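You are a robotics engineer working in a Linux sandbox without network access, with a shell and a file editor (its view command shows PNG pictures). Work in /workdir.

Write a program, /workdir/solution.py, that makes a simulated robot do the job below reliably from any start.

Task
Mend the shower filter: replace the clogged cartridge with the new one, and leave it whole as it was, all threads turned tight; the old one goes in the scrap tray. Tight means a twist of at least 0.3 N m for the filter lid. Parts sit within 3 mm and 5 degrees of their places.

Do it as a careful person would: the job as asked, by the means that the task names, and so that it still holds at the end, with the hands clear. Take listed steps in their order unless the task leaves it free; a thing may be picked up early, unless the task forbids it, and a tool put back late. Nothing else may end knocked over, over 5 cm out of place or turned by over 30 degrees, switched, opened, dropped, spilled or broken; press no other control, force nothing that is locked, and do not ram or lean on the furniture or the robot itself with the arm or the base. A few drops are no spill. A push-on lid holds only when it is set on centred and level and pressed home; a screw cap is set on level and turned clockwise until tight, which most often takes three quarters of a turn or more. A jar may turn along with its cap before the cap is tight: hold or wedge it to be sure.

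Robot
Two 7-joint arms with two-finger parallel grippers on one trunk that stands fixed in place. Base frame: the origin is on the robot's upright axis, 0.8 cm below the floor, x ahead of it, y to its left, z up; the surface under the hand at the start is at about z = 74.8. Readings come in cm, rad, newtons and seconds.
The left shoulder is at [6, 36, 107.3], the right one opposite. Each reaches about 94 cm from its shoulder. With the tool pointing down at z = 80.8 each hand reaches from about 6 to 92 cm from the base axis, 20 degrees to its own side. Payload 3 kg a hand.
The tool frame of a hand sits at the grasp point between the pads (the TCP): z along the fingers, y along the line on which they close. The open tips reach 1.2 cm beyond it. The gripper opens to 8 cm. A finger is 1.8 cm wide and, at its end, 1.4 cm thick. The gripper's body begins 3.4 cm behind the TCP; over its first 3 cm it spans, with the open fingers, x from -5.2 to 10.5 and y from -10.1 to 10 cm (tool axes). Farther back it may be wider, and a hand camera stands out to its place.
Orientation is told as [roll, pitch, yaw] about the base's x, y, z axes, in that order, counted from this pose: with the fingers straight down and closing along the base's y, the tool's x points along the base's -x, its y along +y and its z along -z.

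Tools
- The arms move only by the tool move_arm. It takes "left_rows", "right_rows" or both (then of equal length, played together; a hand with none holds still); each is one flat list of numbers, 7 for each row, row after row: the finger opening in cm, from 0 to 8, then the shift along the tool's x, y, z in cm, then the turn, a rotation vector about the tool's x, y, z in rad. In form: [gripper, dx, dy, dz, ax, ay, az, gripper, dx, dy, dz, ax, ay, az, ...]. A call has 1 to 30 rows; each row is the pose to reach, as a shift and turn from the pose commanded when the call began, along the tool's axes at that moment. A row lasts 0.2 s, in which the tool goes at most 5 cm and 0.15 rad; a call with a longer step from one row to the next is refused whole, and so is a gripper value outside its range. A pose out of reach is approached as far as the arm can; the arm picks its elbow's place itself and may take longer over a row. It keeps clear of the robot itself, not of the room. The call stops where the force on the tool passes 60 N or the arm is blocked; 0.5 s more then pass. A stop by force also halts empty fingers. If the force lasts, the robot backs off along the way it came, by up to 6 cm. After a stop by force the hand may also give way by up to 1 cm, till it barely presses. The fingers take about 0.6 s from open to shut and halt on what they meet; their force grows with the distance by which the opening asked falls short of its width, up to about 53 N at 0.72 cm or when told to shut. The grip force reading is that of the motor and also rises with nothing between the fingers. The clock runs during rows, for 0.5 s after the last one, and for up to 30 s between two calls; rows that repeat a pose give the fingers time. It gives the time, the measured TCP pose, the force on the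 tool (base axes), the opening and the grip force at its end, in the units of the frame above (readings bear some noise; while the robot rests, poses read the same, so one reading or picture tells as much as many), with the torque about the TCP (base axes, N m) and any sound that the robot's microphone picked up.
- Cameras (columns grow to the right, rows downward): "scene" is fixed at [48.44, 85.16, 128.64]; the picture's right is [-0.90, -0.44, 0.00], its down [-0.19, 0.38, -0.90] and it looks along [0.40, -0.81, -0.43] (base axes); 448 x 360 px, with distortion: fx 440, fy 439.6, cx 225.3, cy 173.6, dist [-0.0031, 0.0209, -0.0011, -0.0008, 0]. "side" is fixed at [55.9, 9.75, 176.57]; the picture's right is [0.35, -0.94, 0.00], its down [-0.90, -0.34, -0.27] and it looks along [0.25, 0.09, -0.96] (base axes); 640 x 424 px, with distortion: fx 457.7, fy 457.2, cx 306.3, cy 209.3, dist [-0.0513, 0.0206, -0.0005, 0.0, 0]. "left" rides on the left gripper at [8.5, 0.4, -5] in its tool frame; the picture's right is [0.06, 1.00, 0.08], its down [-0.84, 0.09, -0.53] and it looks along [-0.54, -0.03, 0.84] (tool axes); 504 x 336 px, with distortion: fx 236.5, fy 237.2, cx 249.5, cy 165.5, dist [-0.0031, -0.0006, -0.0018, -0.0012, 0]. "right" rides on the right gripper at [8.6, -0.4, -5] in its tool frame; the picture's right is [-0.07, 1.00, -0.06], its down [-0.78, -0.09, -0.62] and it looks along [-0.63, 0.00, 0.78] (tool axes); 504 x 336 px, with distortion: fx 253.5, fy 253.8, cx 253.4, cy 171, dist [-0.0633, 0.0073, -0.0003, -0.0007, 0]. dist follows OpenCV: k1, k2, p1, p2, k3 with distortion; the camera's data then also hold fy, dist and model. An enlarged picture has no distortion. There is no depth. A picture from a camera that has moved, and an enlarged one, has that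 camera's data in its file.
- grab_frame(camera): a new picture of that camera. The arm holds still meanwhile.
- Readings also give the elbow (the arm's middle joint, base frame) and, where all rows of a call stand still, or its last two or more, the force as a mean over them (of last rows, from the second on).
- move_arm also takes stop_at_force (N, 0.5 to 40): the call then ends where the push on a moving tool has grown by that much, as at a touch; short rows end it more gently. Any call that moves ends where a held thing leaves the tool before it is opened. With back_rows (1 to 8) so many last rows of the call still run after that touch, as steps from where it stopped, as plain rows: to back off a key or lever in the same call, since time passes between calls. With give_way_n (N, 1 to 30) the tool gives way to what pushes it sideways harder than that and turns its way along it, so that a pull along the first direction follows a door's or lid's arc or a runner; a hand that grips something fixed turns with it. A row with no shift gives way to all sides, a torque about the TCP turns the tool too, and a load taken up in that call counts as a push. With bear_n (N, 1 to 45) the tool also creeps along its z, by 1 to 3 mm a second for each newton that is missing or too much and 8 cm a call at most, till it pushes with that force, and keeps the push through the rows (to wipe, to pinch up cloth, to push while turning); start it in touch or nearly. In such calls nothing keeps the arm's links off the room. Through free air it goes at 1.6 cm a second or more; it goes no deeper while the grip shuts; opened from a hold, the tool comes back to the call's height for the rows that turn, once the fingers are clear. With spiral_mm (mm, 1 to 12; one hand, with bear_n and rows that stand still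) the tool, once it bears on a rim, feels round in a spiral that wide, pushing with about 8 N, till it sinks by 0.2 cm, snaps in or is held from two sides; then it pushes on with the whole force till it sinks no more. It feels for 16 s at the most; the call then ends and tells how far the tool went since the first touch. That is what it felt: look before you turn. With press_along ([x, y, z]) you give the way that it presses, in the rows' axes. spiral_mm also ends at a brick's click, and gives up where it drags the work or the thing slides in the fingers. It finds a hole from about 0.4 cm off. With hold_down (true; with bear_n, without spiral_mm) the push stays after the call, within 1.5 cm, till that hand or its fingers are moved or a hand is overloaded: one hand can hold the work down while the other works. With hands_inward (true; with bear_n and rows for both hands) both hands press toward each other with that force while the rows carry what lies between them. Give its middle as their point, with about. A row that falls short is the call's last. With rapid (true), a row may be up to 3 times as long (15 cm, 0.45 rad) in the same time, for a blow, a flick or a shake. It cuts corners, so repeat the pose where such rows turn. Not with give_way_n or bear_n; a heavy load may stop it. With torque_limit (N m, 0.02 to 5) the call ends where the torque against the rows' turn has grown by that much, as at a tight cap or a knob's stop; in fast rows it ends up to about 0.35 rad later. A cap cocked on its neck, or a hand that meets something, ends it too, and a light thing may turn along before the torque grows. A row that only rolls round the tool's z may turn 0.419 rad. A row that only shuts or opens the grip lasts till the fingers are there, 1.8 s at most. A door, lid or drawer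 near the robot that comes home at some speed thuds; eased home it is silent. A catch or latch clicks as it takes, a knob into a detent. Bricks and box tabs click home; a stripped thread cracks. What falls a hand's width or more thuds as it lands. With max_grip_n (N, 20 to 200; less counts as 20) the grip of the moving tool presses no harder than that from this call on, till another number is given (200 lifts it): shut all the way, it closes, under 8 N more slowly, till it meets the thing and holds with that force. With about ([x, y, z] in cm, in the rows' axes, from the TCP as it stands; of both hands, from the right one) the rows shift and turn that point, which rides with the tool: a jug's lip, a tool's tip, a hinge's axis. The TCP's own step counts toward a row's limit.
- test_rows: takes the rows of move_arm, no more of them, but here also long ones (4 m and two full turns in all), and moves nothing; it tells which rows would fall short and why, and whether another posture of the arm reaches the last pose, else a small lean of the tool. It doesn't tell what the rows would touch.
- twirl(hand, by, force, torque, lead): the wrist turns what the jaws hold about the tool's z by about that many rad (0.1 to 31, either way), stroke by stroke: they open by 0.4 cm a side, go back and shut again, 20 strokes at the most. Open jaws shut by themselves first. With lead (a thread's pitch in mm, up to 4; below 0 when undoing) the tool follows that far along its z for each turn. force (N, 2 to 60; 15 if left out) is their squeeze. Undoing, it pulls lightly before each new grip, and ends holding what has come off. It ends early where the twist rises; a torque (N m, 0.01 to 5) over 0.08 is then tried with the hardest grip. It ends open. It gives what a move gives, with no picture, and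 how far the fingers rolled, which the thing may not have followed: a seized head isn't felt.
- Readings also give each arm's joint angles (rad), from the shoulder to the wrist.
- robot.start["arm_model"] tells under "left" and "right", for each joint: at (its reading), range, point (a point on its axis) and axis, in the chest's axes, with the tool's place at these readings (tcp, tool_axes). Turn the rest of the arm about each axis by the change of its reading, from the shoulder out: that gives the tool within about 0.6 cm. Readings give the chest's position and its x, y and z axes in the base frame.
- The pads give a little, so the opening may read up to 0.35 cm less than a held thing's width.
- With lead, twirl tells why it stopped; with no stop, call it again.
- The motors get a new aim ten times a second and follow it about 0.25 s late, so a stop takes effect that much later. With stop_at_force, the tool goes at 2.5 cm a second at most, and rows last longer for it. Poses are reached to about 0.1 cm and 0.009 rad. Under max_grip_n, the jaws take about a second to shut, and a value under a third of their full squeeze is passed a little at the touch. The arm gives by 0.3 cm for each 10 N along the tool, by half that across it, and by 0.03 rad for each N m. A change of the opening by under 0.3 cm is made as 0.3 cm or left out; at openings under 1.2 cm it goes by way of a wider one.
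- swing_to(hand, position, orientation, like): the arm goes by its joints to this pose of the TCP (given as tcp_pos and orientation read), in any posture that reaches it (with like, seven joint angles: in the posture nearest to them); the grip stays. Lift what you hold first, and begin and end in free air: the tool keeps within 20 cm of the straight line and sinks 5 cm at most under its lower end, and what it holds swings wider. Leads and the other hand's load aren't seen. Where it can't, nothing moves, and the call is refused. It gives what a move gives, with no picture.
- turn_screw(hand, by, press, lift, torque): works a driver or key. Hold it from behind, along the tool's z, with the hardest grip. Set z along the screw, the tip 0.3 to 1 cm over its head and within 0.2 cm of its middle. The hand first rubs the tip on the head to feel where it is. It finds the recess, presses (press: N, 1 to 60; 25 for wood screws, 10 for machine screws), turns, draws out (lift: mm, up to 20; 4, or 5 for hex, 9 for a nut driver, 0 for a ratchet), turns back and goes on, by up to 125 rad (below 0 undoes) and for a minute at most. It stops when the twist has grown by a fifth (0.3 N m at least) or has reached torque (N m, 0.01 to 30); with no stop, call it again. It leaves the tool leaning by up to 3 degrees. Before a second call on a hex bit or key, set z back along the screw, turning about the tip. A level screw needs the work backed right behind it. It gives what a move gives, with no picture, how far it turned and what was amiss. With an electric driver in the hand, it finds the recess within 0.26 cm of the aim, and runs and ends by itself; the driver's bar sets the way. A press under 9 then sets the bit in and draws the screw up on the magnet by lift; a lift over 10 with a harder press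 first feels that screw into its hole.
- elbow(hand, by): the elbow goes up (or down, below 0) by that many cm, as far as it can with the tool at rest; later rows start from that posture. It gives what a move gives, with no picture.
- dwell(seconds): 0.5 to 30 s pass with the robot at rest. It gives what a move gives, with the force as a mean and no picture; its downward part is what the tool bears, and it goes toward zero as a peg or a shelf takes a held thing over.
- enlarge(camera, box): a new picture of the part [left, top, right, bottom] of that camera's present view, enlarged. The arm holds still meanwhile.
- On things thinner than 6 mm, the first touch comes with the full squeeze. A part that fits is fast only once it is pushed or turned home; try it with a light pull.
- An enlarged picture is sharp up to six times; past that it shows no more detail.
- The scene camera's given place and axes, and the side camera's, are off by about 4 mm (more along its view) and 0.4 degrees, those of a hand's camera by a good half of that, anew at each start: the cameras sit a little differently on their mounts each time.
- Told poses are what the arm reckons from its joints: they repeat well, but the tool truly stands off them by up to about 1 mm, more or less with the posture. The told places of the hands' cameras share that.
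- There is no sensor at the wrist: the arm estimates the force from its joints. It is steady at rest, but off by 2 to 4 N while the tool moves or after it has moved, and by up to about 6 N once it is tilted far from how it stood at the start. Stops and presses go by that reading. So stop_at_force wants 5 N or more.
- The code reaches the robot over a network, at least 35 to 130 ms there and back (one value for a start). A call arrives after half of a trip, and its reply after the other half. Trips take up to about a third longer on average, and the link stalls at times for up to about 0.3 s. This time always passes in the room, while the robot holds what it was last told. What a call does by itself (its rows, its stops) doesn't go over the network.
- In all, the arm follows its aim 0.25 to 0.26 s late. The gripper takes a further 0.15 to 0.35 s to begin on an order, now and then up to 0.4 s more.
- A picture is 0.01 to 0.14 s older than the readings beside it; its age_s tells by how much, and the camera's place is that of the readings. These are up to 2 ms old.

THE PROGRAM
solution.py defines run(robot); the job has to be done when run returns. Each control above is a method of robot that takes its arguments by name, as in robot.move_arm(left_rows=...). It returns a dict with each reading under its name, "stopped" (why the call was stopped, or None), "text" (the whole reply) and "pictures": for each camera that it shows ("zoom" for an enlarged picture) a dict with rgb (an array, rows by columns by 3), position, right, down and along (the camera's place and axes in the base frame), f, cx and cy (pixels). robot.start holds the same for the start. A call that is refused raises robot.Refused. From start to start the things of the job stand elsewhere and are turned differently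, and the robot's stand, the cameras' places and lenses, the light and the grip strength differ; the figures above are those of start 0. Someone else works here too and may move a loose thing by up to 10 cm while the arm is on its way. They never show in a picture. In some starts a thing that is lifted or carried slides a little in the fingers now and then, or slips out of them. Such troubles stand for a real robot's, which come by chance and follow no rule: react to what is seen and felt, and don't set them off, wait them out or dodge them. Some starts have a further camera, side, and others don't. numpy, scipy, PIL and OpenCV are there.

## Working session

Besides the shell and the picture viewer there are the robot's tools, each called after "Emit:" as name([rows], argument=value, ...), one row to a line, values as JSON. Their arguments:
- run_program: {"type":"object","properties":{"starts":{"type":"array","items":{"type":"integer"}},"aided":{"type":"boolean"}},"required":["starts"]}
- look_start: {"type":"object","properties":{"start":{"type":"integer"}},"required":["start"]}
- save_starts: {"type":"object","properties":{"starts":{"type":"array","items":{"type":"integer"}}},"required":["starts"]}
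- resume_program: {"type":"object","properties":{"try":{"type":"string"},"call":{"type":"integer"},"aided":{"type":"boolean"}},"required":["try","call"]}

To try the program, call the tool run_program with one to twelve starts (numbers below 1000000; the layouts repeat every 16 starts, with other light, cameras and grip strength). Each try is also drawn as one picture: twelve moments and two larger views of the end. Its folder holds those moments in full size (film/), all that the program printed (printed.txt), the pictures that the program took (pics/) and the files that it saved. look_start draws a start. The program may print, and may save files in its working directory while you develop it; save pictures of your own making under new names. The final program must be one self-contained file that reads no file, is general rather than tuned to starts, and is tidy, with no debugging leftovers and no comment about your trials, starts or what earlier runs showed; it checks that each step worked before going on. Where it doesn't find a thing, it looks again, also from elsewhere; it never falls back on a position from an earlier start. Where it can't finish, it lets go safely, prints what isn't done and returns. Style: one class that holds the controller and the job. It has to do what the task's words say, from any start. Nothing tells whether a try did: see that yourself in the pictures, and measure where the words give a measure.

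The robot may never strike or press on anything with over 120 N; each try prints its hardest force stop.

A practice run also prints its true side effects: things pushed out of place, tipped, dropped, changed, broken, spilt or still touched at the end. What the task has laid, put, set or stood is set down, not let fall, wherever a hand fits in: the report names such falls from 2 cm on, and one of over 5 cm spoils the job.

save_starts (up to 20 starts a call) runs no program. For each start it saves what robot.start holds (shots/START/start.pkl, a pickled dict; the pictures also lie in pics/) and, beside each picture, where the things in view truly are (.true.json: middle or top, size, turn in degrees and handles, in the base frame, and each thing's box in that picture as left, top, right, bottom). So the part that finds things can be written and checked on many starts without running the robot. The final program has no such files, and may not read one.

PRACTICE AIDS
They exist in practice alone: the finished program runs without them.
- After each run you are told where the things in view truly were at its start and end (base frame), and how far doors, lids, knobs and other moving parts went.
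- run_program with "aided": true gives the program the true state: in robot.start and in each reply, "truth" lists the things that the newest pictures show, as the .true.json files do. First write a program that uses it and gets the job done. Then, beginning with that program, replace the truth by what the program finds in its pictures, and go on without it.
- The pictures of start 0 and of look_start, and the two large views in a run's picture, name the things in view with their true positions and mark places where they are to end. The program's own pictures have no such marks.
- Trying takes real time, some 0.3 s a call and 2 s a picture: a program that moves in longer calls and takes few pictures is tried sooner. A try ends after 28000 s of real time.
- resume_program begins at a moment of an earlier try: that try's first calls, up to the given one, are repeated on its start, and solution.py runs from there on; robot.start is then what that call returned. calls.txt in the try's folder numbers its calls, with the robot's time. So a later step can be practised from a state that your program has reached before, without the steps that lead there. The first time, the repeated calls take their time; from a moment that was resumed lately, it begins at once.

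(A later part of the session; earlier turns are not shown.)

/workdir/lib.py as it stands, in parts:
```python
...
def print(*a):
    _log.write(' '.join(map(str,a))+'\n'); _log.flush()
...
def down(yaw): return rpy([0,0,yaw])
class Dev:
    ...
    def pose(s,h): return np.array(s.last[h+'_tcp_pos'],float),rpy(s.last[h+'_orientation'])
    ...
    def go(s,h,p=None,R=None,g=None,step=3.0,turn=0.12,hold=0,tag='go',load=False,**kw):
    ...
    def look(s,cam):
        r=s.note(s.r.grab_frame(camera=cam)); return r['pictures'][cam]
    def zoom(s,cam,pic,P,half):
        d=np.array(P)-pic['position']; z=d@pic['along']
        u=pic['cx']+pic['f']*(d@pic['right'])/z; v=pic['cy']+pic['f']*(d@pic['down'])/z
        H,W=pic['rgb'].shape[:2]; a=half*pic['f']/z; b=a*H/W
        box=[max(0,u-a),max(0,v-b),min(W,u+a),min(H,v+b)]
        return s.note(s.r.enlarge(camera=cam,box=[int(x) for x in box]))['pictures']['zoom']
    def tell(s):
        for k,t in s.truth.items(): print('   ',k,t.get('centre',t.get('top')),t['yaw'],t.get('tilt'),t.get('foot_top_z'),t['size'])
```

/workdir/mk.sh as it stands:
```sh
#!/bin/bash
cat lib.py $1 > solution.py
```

View /workdir/v/a.png

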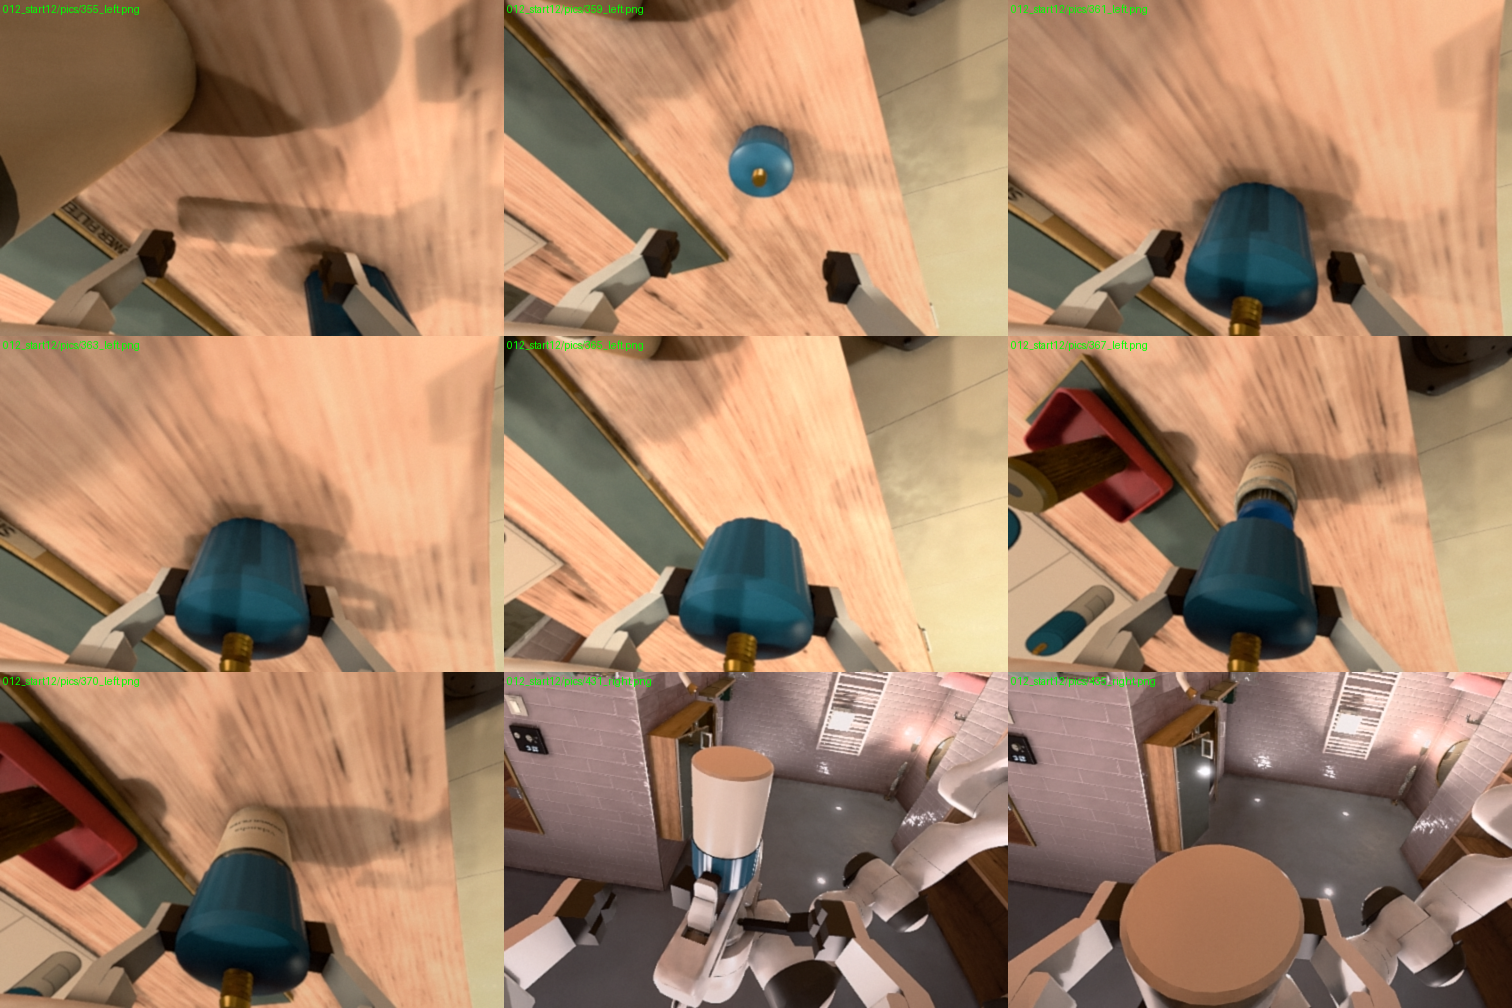

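```bash
cd /workdir; cat > e11.py <<'EOF'
def tilt(yaw,a): return down(yaw)@Rot.from_rotvec([0,-a,0]).as_matrix()
def run(robot):
    d=Dev(robot); d.show=lambda *a,**k:None
    T0={k:dict(v) for k,v in d.truth.items()}
    def inhand(h,name,tag):
        r=d.last; p,R=d.pose(h)
        t=[x for x in r.get('truth',[]) if x['name']==name and 'centre' in x]
        ex=[l for l in r['text'].split('\n') if not l.startswith(('left_','right_','chest','t:')) and 'joints allow' not in l]
        if t: t=t[0]; print(tag,r['t'],name,np.round(np.array(t['centre'])-p,1),'tilt',t['tilt'],'foot',t['foot_top_z'][0],'open',r[h+'_opening'],r[h+'_finger_force'],r['stopped'],ex)
        else: print(tag,r['t'],name,'unseen','open',r[h+'_opening'],r['stopped'],ex)
        return r[h+'_opening']>2
    for name,below in(('filter lid',2.7),('new cartridge',0.8)):
        t=T0[name]; c=np.array(t['centre'][:2]); top=t['foot_top_z'][1]
        h='left' if c[1]>0 else 'right'; s=1 if h=='left' else -1
        o='right' if s>0 else 'left'
        d.go(o,[55,-s*36,108],down(0))
        v=c-[6,36*s]; R=tilt(np.arctan2(v[1],v[0]),np.clip((np.linalg.norm(v)-76)/25,0,0.45))
        for rep in range(2):
            d.go(h,[*c,top+8],R,g=8); d.look(h); 
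            c=np.array(d.truth[name]['centre'][:2]); d.go(h,[*c,top+4],R)
            d.go(h,[*c,top-below],step=1.5,stop_at_force=8); d.look(h)
            inhand(h,name,'around')
            c2=np.array(d.truth[name]['centre'][:2])
            if np.linalg.norm(c2-c)>0.7:
                print('MOVED',c,c2); c=c2; d.go(h,d.cmd[h][0]+[0,0,8]); d.go(h,[*c,top+4],R); d.go(h,[*c,top-below],step=1.5,stop_at_force=8)
            d.go(h,g=0,hold=2,max_grip_n=200); inhand(h,name,'grip')
            z=top-below; w=np.array([66,c[1]])
            ok=True
            for P in([*c,z+1.5],[*w,z+1.5],[*w,z+8],[*w,z+17],[*w,z+17],[*(w+[0,s*8]),z+17],[*w,z+1.5],[*c,z+1.5]):
                d.go(h,P,step=2,hold=3); ok=inhand(h,name,'carry %.0f %.0f %.0f'%(P[0],P[1],P[2]-z))
                if not ok: break
            if not ok:
                d.look('scene'); d.look(h); d.tell(); d.go(h,[60,s*25,105],down(0),g=8); d.look('scene'); d.look(h); d.tell(); break
            d.go(h,[*c,z-1],step=0.3,stop_at_force=7); d.go(h,g=8,hold=1); inhand(h,name,'down')
            d.go(h,d.cmd[h][0]+[0,0,9])
EOF
./mk.sh e11.py
```

```text
(no output)
```

Emit:
run_program(starts=[1,2,4,5,6,7,8,9,10,11,13,15], aided=true)

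```text
start 1: the program ran to its end; ended at 125 s after 70 calls; force stops 0; side effects: none; picture: runs/013_start1/film.png
truly, at the start (base frame, cm): new cartridge middle [77.6, 34.0, 80.0], turned 126.0 degrees; filter lid middle [80.3, 11.2, 85.1], turned 141.0 degrees; scrap tray top [82.5, -8.2, 75.7], turned 93.0 degrees; scrap tray middle [82.5, -8.2, 76.8], turned 93.0 degrees; filter housing middle [80.3, 11.2, 79.3], turned -101.0 degrees; shower filter kit board middle [82.5, 10.3, 74.8], turned -87.0 degrees
truly, at the end (base frame, cm): new cartridge middle [77.6, 34.0, 80.0], turned 125.0 degrees; filter lid middle [80.4, 11.3, 85.1], turned 140.0 degrees; scrap tray top [82.5, -8.2, 75.7], turned 93.0 degrees; filter housing middle [80.4, 11.3, 79.3], turned -101.0 degrees; shower filter kit board middle [82.5, 10.3, 74.8], turned -87.0 degrees

start 2: the program ran to its end; ended at 78 s after 50 calls; force stops 0; side effects: none; picture: runs/013_start2/film.png
truly, at the start (base frame, cm): new cartridge middle [82.5, 22.1, 80.6], turned -123.0 degrees; filter lid middle [80.1, 5.9, 85.3], turned -106.0 degrees; scrap tray top [84.3, -12.0, 76.5], turned 87.0 degrees; filter housing middle [80.1, 5.9, 79.9], turned -106.0 degrees; scrap tray middle [84.3, -12.0, 77.7], turned 87.0 degrees
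truly, at the end (base frame, cm): new cartridge middle [67.4, 28.9, 77.0], turned 169.0 degrees; filter lid middle [80.2, 5.9, 85.3], turned -106.0 degrees; scrap tray top [84.3, -12.0, 76.5], turned 87.0 degrees; filter housing middle [80.2, 5.9, 79.9], turned -106.0 degrees; shower filter kit board middle [84.0, 4.3, 75.5], turned -89.0 degrees

start 4: the program ran to its end; ended at 123 s after 70 calls; force stops 0; side effects: none; picture: runs/013_start4/film.png
truly, at the start (base frame, cm): new cartridge middle [75.3, 31.4, 80.3], turned -102.0 degrees; filter lid middle [80.3, 11.8, 85.5], turned 15.0 degrees; scrap tray top [83.8, -3.6, 75.9], turned 97.0 degrees; scrap tray middle [83.8, -3.6, 77.0], turned 97.0 degrees; filter housing middle [80.3, 11.8, 79.6], turned -76.0 degrees; shower filter kit board middle [81.3, 14.1, 75.0], turned -83.0 degrees
truly, at the end (base frame, cm): new cartridge middle [75.4, 31.3, 80.3], turned -103.0 degrees; filter lid middle [80.3, 11.9, 85.5], turned 15.0 degrees; scrap tray top [83.8, -3.6, 75.9], turned 97.0 degrees; filter housing middle [80.3, 11.9, 79.6], turned -76.0 degrees; shower filter kit board middle [81.3, 14.1, 75.0], turned -83.0 degrees; filter leaflet middle [104.0, 18.4, 87.7], turned -98.0 degrees; scrap tray middle [83.8, -3.6, 77.0], turned 97.0 degrees

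start 5: the program ran to its end; ended at 120 s after 70 calls; force stops 0; side effects: none; picture: runs/013_start5/film.png
truly, at the start (base frame, cm): new cartridge middle [79.8, 30.0, 79.4], turned -106.0 degrees; filter lid middle [79.2, 4.7, 84.8], turned 161.0 degrees; scrap tray top [82.2, -10.7, 74.9], turned 85.0 degrees; scrap tray middle [82.2, -10.7, 76.0], turned 85.0 degrees; filter housing middle [79.2, 4.7, 78.6], turned -91.0 degrees
truly, at the end (base frame, cm): new cartridge middle [79.8, 30.1, 79.4], turned -106.0 degrees; filter lid middle [79.2, 4.6, 84.8], turned 161.0 degrees; scrap tray top [82.2, -10.7, 74.9], turned 85.0 degrees; filter housing middle [79.2, 4.6, 78.6], turned -91.0 degrees; shower filter kit board middle [82.8, 5.9, 73.9], turned -89.0 degrees; filter leaflet middle [114.6, 5.0, 86.6], turned -99.0 degrees; scrap tray middle [82.2, -10.7, 76.0], turned 85.0 degrees

start 6: the program ran to its end; ended at 76 s after 50 calls; force stops 0; side effects: filter housing tipped; filter housing was pushed out of place; picture: runs/013_start6/film.png
truly, at the start (base frame, cm): new cartridge middle [76.8, 35.2, 80.9], turned 50.0 degrees; filter lid middle [80.2, 11.2, 85.9], turned -70.0 degrees; scrap tray top [83.8, -4.3, 76.5], turned 98.0 degrees; scrap tray middle [83.8, -4.3, 77.6], turned 98.0 degrees
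truly, at the end (base frame, cm): new cartridge middle [76.8, 35.1, 80.9], turned 50.0 degrees; filter lid middle [67.1, 11.1, 78.0], turned -89.0 degrees; scrap tray top [83.8, -4.3, 76.5], turned 98.0 degrees; filter housing middle [72.8, 11.5, 78.6], turned -89.0 degrees; shower filter kit board middle [82.6, 12.6, 75.5], turned -84.0 degrees; scrap tray middle [83.8, -4.3, 77.6], turned 98.0 degrees

start 7: the program ran to its end; ended at 68 s after 49 calls; force stops 0; side effects: filter housing tipped; filter housing was pushed out of place; picture: runs/013_start7/film.png
truly, at the start (base frame, cm): new cartridge middle [76.7, 28.5, 79.3], turned 9.0 degrees; filter lid middle [77.9, 3.6, 84.2], turned 36.0 degrees; scrap tray top [82.1, -13.1, 75.2], turned 104.0 degrees; scrap tray middle [82.1, -13.1, 76.4], turned 104.0 degrees; filter housing middle [77.9, 3.7, 78.6], turned -88.0 degrees
truly, at the end (base frame, cm): new cartridge middle [60.7, 39.8, 75.7], turned 48.0 degrees; filter lid middle [77.6, -5.7, 78.0], turned -135.0 degrees; scrap tray top [82.4, -14.0, 75.2], turned 108.0 degrees; filter housing middle [72.7, -3.3, 76.9], turned 47.0 degrees; shower filter kit board middle [81.5, 6.0, 74.1], turned -87.0 degrees

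start 8: the program ran to its end; ended at 127 s after 70 calls; force stops 0; side effects: none; picture: runs/013_start8/film.png
truly, at the start (base frame, cm): new cartridge middle [81.4, 13.1, 78.9], turned 65.0 degrees; filter lid middle [80.6, -5.6, 83.4], turned -91.0 degrees; scrap tray top [82.7, -21.6, 74.9], turned 85.0 degrees
truly, at the end (base frame, cm): new cartridge middle [81.5, 13.1, 78.9], turned 64.0 degrees; filter lid middle [80.6, -5.6, 83.4], turned -91.0 degrees; scrap tray top [82.7, -21.6, 74.9], turned 85.0 degrees; filter housing middle [80.6, -5.6, 78.2], turned -91.0 degrees; shower filter kit board middle [83.9, -5.1, 74.0], turned -95.0 degrees; filter leaflet middle [108.7, -4.9, 86.7], turned -83.0 degrees; scrap tray middle [82.7, -21.6, 76.0], turned 85.0 degrees

start 9: the program ran to its end; ended at 85 s after 50 calls; force stops 0; side effects: none; picture: runs/013_start9/film.png
truly, at the start (base frame, cm): new cartridge middle [81.7, 11.7, 79.1], turned -171.0 degrees; filter lid middle [82.8, -11.8, 84.0], turned -101.0 degrees; scrap tray top [83.7, -25.8, 74.8], turned 88.0 degrees
truly, at the end (base frame, cm): new cartridge middle [68.9, 11.7, 78.0], turned -167.0 degrees; filter lid middle [82.8, -11.7, 84.0], turned -101.0 degrees; scrap tray top [83.7, -25.8, 74.8], turned 88.0 degrees; scrap tray middle [83.7, -25.8, 76.0], turned 88.0 degrees

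start 10: the program ran to its end; ended at 119 s after 72 calls; force stops 0; side effects: none; picture: runs/013_start10/film.png
truly, at the start (base frame, cm): new cartridge middle [77.6, 28.0, 80.5], turned 4.0 degrees; filter lid middle [79.0, 11.5, 85.6], turned -81.0 degrees; scrap tray top [82.5, -7.2, 76.1], turned -100.0 degrees
truly, at the end (base frame, cm): new cartridge middle [73.7, 62.2, 76.7], turned 89.0 degrees; filter lid middle [79.1, 11.6, 85.6], turned -82.0 degrees; scrap tray top [82.5, -7.2, 76.1], turned -100.0 degrees; filter housing middle [79.1, 11.6, 79.8], turned -82.0 degrees; shower filter kit board middle [81.8, 9.2, 75.1], turned -87.0 degrees

start 11: the program ran to its end; ended at 125 s after 70 calls; force stops 0; side effects: none; picture: runs/013_start11/film.png
truly, at the start (base frame, cm): new cartridge middle [76.8, 33.8, 80.1], turned 164.0 degrees; filter lid middle [78.4, 13.7, 85.2], turned -12.0 degrees; scrap tray top [84.0, -6.3, 75.6], turned 91.0 degrees; scrap tray middle [84.0, -6.3, 76.8], turned 91.0 degrees
truly, at the end (base frame, cm): new cartridge middle [76.7, 34.0, 80.1], turned 166.0 degrees; filter lid middle [78.6, 13.7, 85.2], turned -12.0 degrees; scrap tray top [84.0, -6.3, 75.6], turned 91.0 degrees; filter housing middle [78.6, 13.7, 79.3], turned -76.0 degrees; shower filter kit board middle [81.6, 12.5, 74.6], turned -84.0 degrees; filter leaflet middle [103.2, 25.2, 87.3], turned -69.0 degrees; scrap tray middle [84.0, -6.3, 76.8], turned 91.0 degrees

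start 13: the program ran to its end; ended at 116 s after 71 calls; force stops 0; side effects: none; picture: runs/013_start13/film.png
truly, at the start (base frame, cm): new cartridge middle [80.1, 28.1, 80.6], turned -60.0 degrees; filter lid middle [79.2, 7.5, 85.8], turned -95.0 degrees; scrap tray top [81.4, -11.6, 76.1], turned 91.0 degrees; scrap tray middle [81.4, -11.6, 77.2], turned 91.0 degrees; filter housing middle [79.2, 7.5, 79.9], turned -95.0 degrees
truly, at the end (base frame, cm): new cartridge middle [65.8, 30.3, 79.4], turned -62.0 degrees; filter lid middle [79.3, 7.5, 85.8], turned -95.0 degrees; scrap tray top [81.4, -11.6, 76.1], turned 91.0 degrees; filter housing middle [79.3, 7.5, 79.9], turned -95.0 degrees; shower filter kit board middle [82.1, 6.5, 75.1], turned -89.0 degrees

start 15: the program ran to its end; ended at 127 s after 70 calls; force stops 0; side effects: none; picture: runs/013_start15/film.png
truly, at the start (base frame, cm): new cartridge middle [79.7, 21.4, 80.2], turned -60.0 degrees; filter lid middle [78.8, -2.4, 85.2], turned 175.0 degrees; scrap tray top [81.2, -18.9, 76.1], turned 95.0 degrees; scrap tray middle [81.2, -18.9, 77.2], turned 95.0 degrees; filter housing middle [78.8, -2.4, 79.6], turned -107.0 degrees
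truly, at the end (base frame, cm): new cartridge middle [79.9, 21.3, 80.2], turned -61.0 degrees; filter lid middle [78.8, -2.3, 85.2], turned 175.0 degrees; scrap tray top [81.2, -18.9, 76.1], turned 95.0 degrees; filter housing middle [78.8, -2.3, 79.6], turned -107.0 degrees; shower filter kit board middle [82.6, -2.5, 75.2], turned -94.0 degrees; filter leaflet middle [105.4, -5.9, 87.8], turned -87.0 degrees; scrap tray middle [81.2, -18.9, 77.2], turned 95.0 degrees
```

```bash
cd /workdir; cat > slip.py <<'EOF'
import re,sys,glob
for f in sorted(glob.glob(sys.argv[1]+'_start*/log.txt')):
    print('==',f); last=None; n=0
    for l in open(f):
        m=re.search(r'\[([-\d. ]+)\] tilt (\d+)',l)
        if l.startswith('grip'): n+=1; last=None
        if m and l.startswith(('grip','carry')):
            v=[float(x) for x in m.group(1).split()]
            if last is not None and (max(abs(a-b) for a,b in zip(v,last))>0.25 or int(m.group(2))>2 or 'None []' not in l): print('   prev',prev.strip()[:110]); print(n,l.strip()[:330])
            last=v
        elif l.startswith(('MOVED','carry')): print(n,l.strip()[:330])
        prev=l
EOF
python3 slip.py runs/013
```

```text
== runs/013_start1/log.txt
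== runs/013_start10/log.txt
   prev grip 99.5 new cartridge [-0.  0. -4.] tilt 0 foot 75.7 open 4.45 46.9 None []
4 carry 78 28 2 100.8 new cartridge [-0.1  0.1 -5.6] tilt 0 foot 75.7 open 4.33 42.7 None []
   prev carry 78 28 2 100.8 new cartridge [-0.1  0.1 -5.6] tilt 0 foot 75.7 open 4.33 42.7 None []
4 carry 66 28 2 103.9 new cartridge [ 0.4  0.1 -5.4] tilt 6 foot 75.5 open 4.33 43.7 None []
   prev carry 66 28 2 103.9 new cartridge [ 0.4  0.1 -5.4] tilt 6 foot 75.5 open 4.33 43.7 None []
4 carry 66 28 8 106.0 new cartridge [ 0.4  0.1 -5.4] tilt 6 foot 82.1 open 4.33 42.8 None []
   prev carry 66 28 8 106.0 new cartridge [ 0.4  0.1 -5.4] tilt 6 foot 82.1 open 4.33 42.8 None []
4 carry 66 28 17 108.9 new cartridge [ 0.4  0.  -5.5] tilt 6 foot 91.0 open 4.33 43.5 None []
   prev carry 66 28 17 108.9 new cartridge [ 0.4  0.  -5.5] tilt 6 foot 91.0 open 4.33 43.5 None []
4 carry 66 28 17 110.3 new cartridge [ 0.4  0.  -5.4] tilt 6 foot 91.0 open 4.33 43.1 None []
   prev carry 66 28 17 110.3 new cartridge [ 0.4  0.  -5.4] tilt 6 foot 91.0 open 4.33 43.1 None []
4 carry 66 36 17 112.4 new cartridge [ 0.4  0.1 -5.4] tilt 6 foot 91.0 open 4.33 43.4 None []
   prev carry 66 36 17 112.4 new cartridge [ 0.4  0.1 -5.4] tilt 6 foot 91.0 open 4.33 43.4 None []
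4 carry 66 28 2 113.4 new cartridge [  7.1   2.3 -19.5] tilt 87 foot 73.6 open 3.42 0.1 stopped in row 3 (left hand): the held thing left the tool; the commanded pose is now the measured one ['heard: thud', 'stopped in row 3 (left hand): the held thing left the tool; the commanded pose is now the measured one']
   prev carry 66 28 2 113.4 new cartridge [  7.1   2.3 -19.5] tilt 87 foot 73.6 open 3.42 0.1 stopped in row 3 (left h
4 carry 78 28 2 116.4 new cartridge [-4.  34.3 -9.3] tilt 90 foot 73.9 open 0.0 33.8 None []
== runs/013_start11/log.txt
== runs/013_start13/log.txt
   prev carry 66 36 17 111.4 new cartridge [-0.1  0.1 -4.1] tilt 0 foot 92.6 open 4.54 32.0 None []
4 carry 66 28 2 113.5 new cartridge [-0.2  1.6 -8. ] tilt 0 foot 74.5 open 1.25 0.1 stopped in row 9 (left hand): the held thing left the tool; the commanded pose is now the measured one ['heard: thud', 'stopped in row 9 (left hand): the held thing left the tool; the commanded pose is now the measured one']
== runs/013_start15/log.txt
== runs/013_start2/log.txt
   prev carry 66 22 2 75.0 new cartridge [ 0.   0.  -3.6] tilt 1 foot 77.5 open 4.19 32.6 None []
3 carry 66 22 8 76.4 new cartridge [  1.5   6.8 -15.2] tilt 90 foot 74.3 open 0.7 0.0 stopped in row 5 (left hand): the held thing left the tool; the commanded pose is now the measured one ['stopped in row 5 (left hand): the held thing left the tool; the commanded pose is now the measured one']
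== runs/013_start4/log.txt
== runs/013_start5/log.txt
   prev grip 98.2 new cartridge [-0.1 -0.  -4.1] tilt 0 foot 74.5 open 4.49 52.3 None []
4 carry 80 30 2 100.3 new cartridge [-0.2 -0.1 -5.7] tilt 0 foot 74.5 open 4.45 52.4 None []
   prev carry 80 30 2 100.3 new cartridge [-0.2 -0.1 -5.7] tilt 0 foot 74.5 open 4.45 52.4 None []
4 carry 66 30 2 102.8 new cartridge [ 0.5 -0.1 -5.6] tilt 9 foot 74.1 open 4.45 51.3 None []
   prev carry 66 30 2 102.8 new cartridge [ 0.5 -0.1 -5.6] tilt 9 foot 74.1 open 4.45 51.3 None []
4 carry 66 30 8 104.8 new cartridge [ 0.6 -0.1 -5.6] tilt 9 foot 80.7 open 4.45 51.7 None []
   prev carry 66 30 8 104.8 new cartridge [ 0.6 -0.1 -5.6] tilt 9 foot 80.7 open 4.45 51.7 None []
4 carry 66 30 17 106.9 new cartridge [ 0.6 -0.1 -5.6] tilt 9 foot 89.6 open 4.45 52.1 None []
   prev carry 66 30 17 106.9 new cartridge [ 0.6 -0.1 -5.6] tilt 9 foot 89.6 open 4.45 52.1 None []
4 carry 66 30 17 108.3 new cartridge [ 0.6 -0.1 -5.6] tilt 9 foot 89.6 open 4.45 51.7 None []
   prev carry 66 30 17 108.3 new cartridge [ 0.6 -0.1 -5.6] tilt 9 foot 89.6 open 4.45 51.7 None []
4 carry 66 38 17 110.4 new cartridge [ 0.5 -0.  -5.6] tilt 9 foot 89.7 open 4.45 52.0 None []
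   prev carry 66 38 17 110.4 new cartridge [ 0.5 -0.  -5.6] tilt 9 foot 89.7 open 4.45 52.0 None []
4 carry 66 30 2 113.3 new cartridge [ 0.6 -0.1 -5.6] tilt 9 foot 74.1 open 4.45 51.8 None []
   prev carry 66 30 2 113.3 new cartridge [ 0.6 -0.1 -5.6] tilt 9 foot 74.1 open 4.45 51.8 None []
4 carry 80 30 2 115.9 new cartridge [-0.1  0.  -5.6] tilt 1 foot 74.5 open 4.45 51.4 None []
== runs/013_start6/log.txt
   prev grip 11.2 filter lid [ 0.   0.  -0.3] tilt 0 foot 83.0 open 6.11 40.0 None []
1 carry 80 11 2 13.1 filter lid [-0.1  0.  -2.1] tilt 0 foot 83.0 open 5.98 40.0 None []
   prev carry 80 11 2 13.1 filter lid [-0.1  0.  -2.1] tilt 0 foot 83.0 open 5.98 40.0 None []
1 carry 66 11 2 14.7 filter lid [-3.8 -0.3 -9.5] tilt 96 foot 73.6 open 3.54 0.1 stopped in row 6 (left hand): the held thing left the tool; the commanded pose is now the measured one ['stopped in row 6 (left hand): the held thing left the tool; the commanded pose is now the measured one']
   prev carry 66 11 2 14.7 filter lid [-3.8 -0.3 -9.5] tilt 96 foot 73.6 open 3.54 0.1 stopped in row 6 (left hand): t
1 carry 66 11 8 16.9 filter lid [  1.1  -0.1 -16.2] tilt 95 foot 73.5 open 0.0 31.0 None []
== runs/013_start7/log.txt
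   prev grip 12.5 filter lid [ 0.   0.1 -0.1] tilt 0 foot 81.4 open 5.8 48.7 None []
1 carry 78 4 2 14.4 filter lid [ 0.   0.  -1.7] tilt 0 foot 81.4 open 5.68 48.8 None []
   prev carry 66 4 2 27.3 filter lid [ 0.   0.  -1.6] tilt 0 foot 81.4 open 5.68 48.6 None []
1 carry 78 4 2 29.7 filter lid [-0.2  0.2 -1.5] tilt 27 foot 80.1 open 5.68 49.8 None []
   prev grip 41.0 filter lid [ 0.  -0.  -6.3] tilt 78 foot 73.6 open 0.0 36.3 None []
2 carry 78 -6 2 42.4 filter lid [ 0.   0.1 -7.8] tilt 78 foot 73.6 open 0.0 36.5 None []
   prev carry 66 36 17 65.4 new cartridge [ 0.   0.1 -3.8] tilt 0 foot 91.7 open 4.23 49.3 None []
3 carry 66 28 2 66.5 new cartridge [ -5.3   5.8 -19.6] tilt 90 foot 72.6 open 1.74 0.0 stopped in row 3 (left hand): the held thing left the tool; the commanded pose is now the measured one ['heard: thud', 'stopped in row 3 (left hand): the held thing left the tool; the commanded pose is now the measured one']
== runs/013_start8/log.txt
== runs/013_start9/log.txt
   prev carry 82 12 2 78.4 new cartridge [ 0.   0.  -3.9] tilt 0 foot 75.8 open 4.32 53.8 None []
3 carry 66 12 2 80.7 new cartridge [ 2.9 -0.  -6.7] tilt 0 foot 73.3 open 3.14 0.0 stopped in row 10 (left hand): the held thing left the tool; the commanded pose is now the measured one ['stopped in row 10 (left hand): the held thing left the tool; the commanded pose is now the measured one']
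   prev carry 66 12 2 80.7 new cartridge [ 2.9 -0.  -6.7] tilt 0 foot 73.3 open 3.14 0.0 stopped in row 10 (left hand)
3 carry 66 12 8 82.6 new cartridge [  2.9  -0.  -13. ] tilt 0 foot 73.3 open 0.0 40.9 None []
```

```bash
cd /workdir; sed -e "s/for name,below in(('filter lid',2.7),('new cartridge',0.8)):/for name,below in(('new cartridge',3.0),('filter lid',3.1)):/" -e "s/for rep in range(2):/for rep in range(3):/" -e "s/for P in(\[\*c,z+1.5\],\[\*w,z+1.5\],/for P in([*c,z+0.6],[*c,z+5],[*w,z+5],/" -e "s/,\[\*w,z+1.5\],\[\*c,z+1.5\]):/,[*w,z+5],[*c,z+5]):/" e11.py > e12.py; grep -n "for P\|for name\|for rep" e12.py; ./mk.sh e12.py
cat > slip.py <<'EOF'
import re,sys,glob
for f in sorted(glob.glob(sys.argv[1]+'_start*/log.txt')):
    print('==',f); last=None; n=0; gone=False
    for l in open(f):
        m=re.search(r'\[([-\d. ]+)\] tilt (\d+)',l)
        if l.startswith('grip'): n+=1; last=None; gone=False
        if gone: continue
        if m and l.startswith(('grip','carry')):
            v=[float(x) for x in m.group(1).split()]
            if last is not None and (max(abs(a-b) for a,b in zip(v,last))>0.25 or 'None []' not in l): print('   prev',prev.strip()[:100]); print(n,l.strip()[:150]); gone='left the' in l
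            last=v
        elif l.startswith(('MOVED','carry')): print(n,l.strip()[:150])
        prev=l
EOF
```

```text
12:    for name,below in(('new cartridge',3.0),('filter lid',3.1)):
18:        for rep in range(3):
29:            for P in([*c,z+0.6],[*c,z+5],[*w,z+5],[*w,z+8],[*w,z+17],[*w,z+17],[*(w+[0,s*8]),z+17],[*w,z+5],[*c,z+5]):
```

Emit:
run_program(starts=[2,5,6,7,9,10,13], aided=true)

```text
start 2: the program ran to its end; ended at 121 s after 70 calls; force stops 0; side effects: none; picture: runs/014_start2/film.png
truly, at the start (base frame, cm): new cartridge middle [82.5, 22.1, 80.6], turned -123.0 degrees; filter lid middle [80.1, 5.9, 85.3], turned -106.0 degrees; scrap tray top [84.3, -12.0, 76.5], turned 87.0 degrees; filter housing middle [80.1, 5.9, 79.9], turned -106.0 degrees; scrap tray middle [84.3, -12.0, 77.7], turned 87.0 degrees
truly, at the end (base frame, cm): new cartridge middle [82.5, 22.1, 80.6], turned -125.0 degrees; filter lid middle [80.4, 6.0, 85.3], turned -106.0 degrees; scrap tray top [84.3, -12.0, 76.5], turned 87.0 degrees; filter housing middle [80.4, 6.0, 79.9], turned -106.0 degrees; shower filter kit board middle [84.0, 4.3, 75.5], turned -89.0 degrees; scrap tray middle [84.3, -12.0, 77.7], turned 87.0 degrees; filter leaflet middle [111.6, -6.7, 88.2], turned -102.0 degrees

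start 5: the program ran to its end; ended at 182 s after 106 calls; force stops 0; side effects: none; picture: runs/014_start5/film.png
truly, at the start (base frame, cm): new cartridge middle [79.8, 30.0, 79.4], turned -106.0 degrees; filter lid middle [79.2, 4.7, 84.8], turned 161.0 degrees; scrap tray top [82.2, -10.7, 74.9], turned 85.0 degrees; scrap tray middle [82.2, -10.7, 76.0], turned 85.0 degrees; filter housing middle [79.2, 4.7, 78.6], turned -91.0 degrees
truly, at the end (base frame, cm): new cartridge middle [79.9, 30.0, 79.4], turned -106.0 degrees; filter lid middle [79.3, 4.3, 84.8], turned 161.0 degrees; scrap tray top [82.2, -10.7, 74.9], turned 85.0 degrees; filter housing middle [79.3, 4.3, 78.6], turned -91.0 degrees; shower filter kit board middle [82.8, 5.9, 73.9], turned -89.0 degrees

start 6: the program ran to its end; ended at 203 s after 110 calls; force stops 0; side effects: none; picture: runs/014_start6/film.png
truly, at the start (base frame, cm): new cartridge middle [76.8, 35.2, 80.9], turned 50.0 degrees; filter lid middle [80.2, 11.2, 85.9], turned -70.0 degrees; scrap tray top [83.8, -4.3, 76.5], turned 98.0 degrees; scrap tray middle [83.8, -4.3, 77.6], turned 98.0 degrees
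truly, at the end (base frame, cm): new cartridge middle [76.9, 35.3, 80.9], turned 51.0 degrees; filter lid middle [80.4, 11.2, 85.9], turned -70.0 degrees; scrap tray top [83.8, -4.3, 76.5], turned 98.0 degrees; filter housing middle [80.4, 11.2, 80.1], turned -70.0 degrees; shower filter kit board middle [82.6, 12.6, 75.5], turned -84.0 degrees; scrap tray middle [83.8, -4.3, 77.6], turned 98.0 degrees; filter leaflet middle [114.7, 2.9, 88.2], turned -75.0 degrees

start 7: the program ran to its end; ended at 114 s after 69 calls; force stops 0; side effects: none; picture: runs/014_start7/film.png
truly, at the start (base frame, cm): new cartridge middle [76.7, 28.5, 79.3], turned 9.0 degrees; filter lid middle [77.9, 3.6, 84.2], turned 36.0 degrees; scrap tray top [82.1, -13.1, 75.2], turned 104.0 degrees; scrap tray middle [82.1, -13.1, 76.4], turned 104.0 degrees; filter housing middle [77.9, 3.7, 78.6], turned -88.0 degrees
truly, at the end (base frame, cm): new cartridge middle [76.7, 28.5, 79.3], turned 6.0 degrees; filter lid middle [78.1, 3.8, 84.2], turned 36.0 degrees; scrap tray top [82.1, -13.1, 75.2], turned 104.0 degrees; filter housing middle [78.1, 3.8, 78.6], turned -88.0 degrees; shower filter kit board middle [81.5, 6.0, 74.1], turned -87.0 degrees; scrap tray middle [82.1, -13.1, 76.4], turned 104.0 degrees; filter leaflet middle [111.4, 6.2, 86.8], turned -99.0 degrees

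start 9: the program ran to its end; ended at 106 s after 66 calls; force stops 0; side effects: none; picture: runs/014_start9/film.png
truly, at the start (base frame, cm): new cartridge middle [81.7, 11.7, 79.1], turned -171.0 degrees; filter lid middle [82.8, -11.8, 84.0], turned -101.0 degrees; scrap tray top [83.7, -25.8, 74.8], turned 88.0 degrees
truly, at the end (base frame, cm): new cartridge middle [65.6, 11.7, 78.0], turned -170.0 degrees; filter lid middle [82.7, -11.8, 84.0], turned -99.0 degrees; scrap tray top [83.7, -25.8, 74.8], turned 88.0 degrees; scrap tray middle [83.7, -25.8, 76.0], turned 88.0 degrees; filter housing middle [82.7, -11.8, 78.4], turned -100.0 degrees; shower filter kit board middle [85.5, -9.1, 73.8], turned -90.0 degrees

start 10: the program ran to its end; ended at 200 s after 110 calls; force stops 0; side effects: none; picture: runs/014_start10/film.png
truly, at the start (base frame, cm): new cartridge middle [77.6, 28.0, 80.5], turned 4.0 degrees; filter lid middle [79.0, 11.5, 85.6], turned -81.0 degrees; scrap tray top [82.5, -7.2, 76.1], turned -100.0 degrees
truly, at the end (base frame, cm): new cartridge middle [77.7, 28.0, 80.5], turned 5.0 degrees; filter lid middle [79.1, 11.6, 85.6], turned -82.0 degrees; scrap tray top [82.5, -7.2, 76.1], turned -100.0 degrees; filter housing middle [79.1, 11.6, 79.8], turned -82.0 degrees; shower filter kit board middle [81.8, 9.2, 75.1], turned -87.0 degrees; scrap tray middle [82.5, -7.2, 77.2], turned -100.0 degrees; filter leaflet middle [105.8, 3.2, 87.7], turned -80.0 degrees

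start 13: the program ran to its end; ended at 185 s after 106 calls; force stops 0; side effects: none; picture: runs/014_start13/film.png
truly, at the start (base frame, cm): new cartridge middle [80.1, 28.1, 80.6], turned -60.0 degrees; filter lid middle [79.2, 7.5, 85.8], turned -95.0 degrees; scrap tray top [81.4, -11.6, 76.1], turned 91.0 degrees; scrap tray middle [81.4, -11.6, 77.2], turned 91.0 degrees; filter housing middle [79.2, 7.5, 79.9], turned -95.0 degrees
truly, at the end (base frame, cm): new cartridge middle [80.1, 28.2, 80.6], turned -62.0 degrees; filter lid middle [79.4, 7.6, 85.8], turned -94.0 degrees; scrap tray top [81.4, -11.6, 76.1], turned 91.0 degrees; filter housing middle [79.4, 7.6, 79.9], turned -94.0 degrees; shower filter kit board middle [82.1, 6.5, 75.1], turned -89.0 degrees
```

```bash
cd /workdir; python3 slip.py runs/014
```

```text
== runs/014_start10/log.txt
== runs/014_start13/log.txt
   prev carry 79 7 1 177.9 filter lid [0.1 0.1 0.1] tilt 0 foot 83.2 open 6.27 32.4 None []
6 carry 79 7 5 179.2 filter lid [ 0.2  0.2 -5. ] tilt 0 foot 82.8 open 4.48 0.0 stopped in row 5 (left hand): the held thing left the tool; the commande
== runs/014_start2/log.txt
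   prev carry 82 22 1 11.8 new cartridge [ 0.   0.1 -1.4] tilt 0 foot 76.8 open 4.19 33.1 None []
1 carry 82 22 5 13.6 new cartridge [ 0.1  0.  -6.5] tilt 0 foot 76.1 open 3.2 0.0 stopped in row 6 (left hand): the held thing left the tool; the comman
== runs/014_start5/log.txt
   prev carry 79 4 1 175.8 filter lid [-0.1  0.   0.1] tilt 0 foot 82.2 open 6.16 51.8 None []
6 carry 79 4 5 177.1 filter lid [-0.1 -0.2 -5. ] tilt 0 foot 81.8 open 3.71 0.0 stopped in row 5 (left hand): the held thing left the tool; the commande
== runs/014_start6/log.txt
== runs/014_start7/log.txt
   prev carry 77 28 1 11.7 new cartridge [ 0.   0.1 -1.5] tilt 0 foot 75.3 open 4.23 48.5 None []
1 carry 77 28 5 13.1 new cartridge [-0.   0.1 -6.7] tilt 0 foot 74.8 open 1.97 0.0 stopped in row 5 (left hand): the held thing left the tool; the comma
== runs/014_start9/log.txt
   prev carry 82 12 5 14.3 new cartridge [ 0.   0.  -1.7] tilt 0 foot 79.4 open 4.35 53.7 None []
1 carry 66 12 5 16.9 new cartridge [-0.3  0.  -7.9] tilt 0 foot 73.3 open 2.72 0.0 stopped in row 11 (left hand): the held thing left the tool; the comm
   prev carry 83 -12 1 101.0 filter lid [ 0.  -0.   0.3] tilt 0 foot 81.8 open 5.95 53.8 None []
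4 carry 83 -12 5 102.3 filter lid [-0.1 -0.1 -4.7] tilt 0 foot 81.2 open 0.0 32.2 stopped in row 4 (right hand): the held thing left the tool; the comma
```

```bash
cd /workdir; cat > e13.py <<'EOF'
def flat(s,a,head=None):
    psi=-s*np.pi/2 if head is None else head
    z=np.array([np.cos(psi)*np.sin(a),np.sin(psi)*np.sin(a),-np.cos(a)])
    x=np.array([np.cos(psi)*np.cos(a),np.sin(psi)*np.cos(a),np.sin(a)])
    return np.column_stack([x,np.cross(z,x),z])
def run(robot):
    d=Dev(robot); T=74.8
    for h,s in(('left',1),('right',-1)):
        d.go(h,[62,s*28,102],down(0))
        d.go(h,[65,s*14,98],Rot.from_euler('x',-s*np.radians(80)).as_matrix()@down(0))
        d.go(h,R=flat(s,np.radians(80)))
    for h,s in(('left',1),('right',-1)):
        for a in(90,80,70):
            d.go(h,[65,s*6,T+10],flat(s,np.radians(a)))
            d.go(h,[65,s*6,T+1],step=0.25,stop_at_force=6,tag='TOUCH%d'%a)
            print(d.last[h+'_elbow'])
            d.go(h,d.cmd[h][0]+[0,0,4])
    d.go('left',[65,6,T+6],flat(1,np.radians(85))); d.go('right',[65,-6,T+9],flat(-1,np.radians(85)))
    for cam in('scene','side','left','right'):
        p=d.look(cam)
        if cam in('scene','side'): d.zoom(cam,p,[65,0,T+9],28)
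    for y in (4,2,1,0.3):
        d.go('left',[65,y,T+6],stop_at_force=6,step=0.5); d.go('right',[65,-y,T+9],stop_at_force=6,step=0.5)
    for cam in('scene','side'):
        p=d.look(cam); d.zoom(cam,p,[65,0,T+9],20)
    for k in(10,20,30,0,-10,-20,-30):
        d.go('right',[65,-0.3,T+9],flat(-1,np.radians(85),np.radians(90+k)),turn=0.05,stop_at_force=6,tag='swing%d'%k)
EOF
./mk.sh e13.py
```

```text
(no output)
```

Emit:
run_program(starts=[12], aided=true)

```text
start 12: the program ran to its end; ended at 93 s after 57 calls; force stops 0; side effects: none; picture: runs/015_start12/film.png
truly, at the start (base frame, cm): new cartridge middle [77.1, 31.0, 80.8], turned 141.0 degrees; filter lid middle [79.7, 14.2, 85.8], turned -74.0 degrees; scrap tray top [83.2, -5.8, 76.4], turned 100.0 degrees; filter housing middle [79.7, 14.2, 80.1], turned -74.0 degrees
truly, at the end (base frame, cm): new cartridge middle [77.1, 31.0, 80.8], turned 141.0 degrees; filter lid middle [79.7, 14.2, 85.8], turned -74.0 degrees; scrap tray top [83.2, -5.8, 76.4], turned 100.0 degrees; scrap tray middle [83.2, -5.8, 77.5], turned 100.0 degrees; filter housing middle [79.7, 14.2, 80.1], turned -74.0 degrees; shower filter kit board middle [82.0, 11.6, 75.5], turned -85.0 degrees; dowel cap middle [64.0, 6.6, 50.0], turned -85.0 degrees; pail handle middle [66.7, -13.3, 50.4], turned -85.0 degrees; dowel cap middle [63.4, 13.4, 50.0], turned -85.0 degrees; sauna pail kit board middle [74.4, 10.9, 49.2], turned -85.0 degrees
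```

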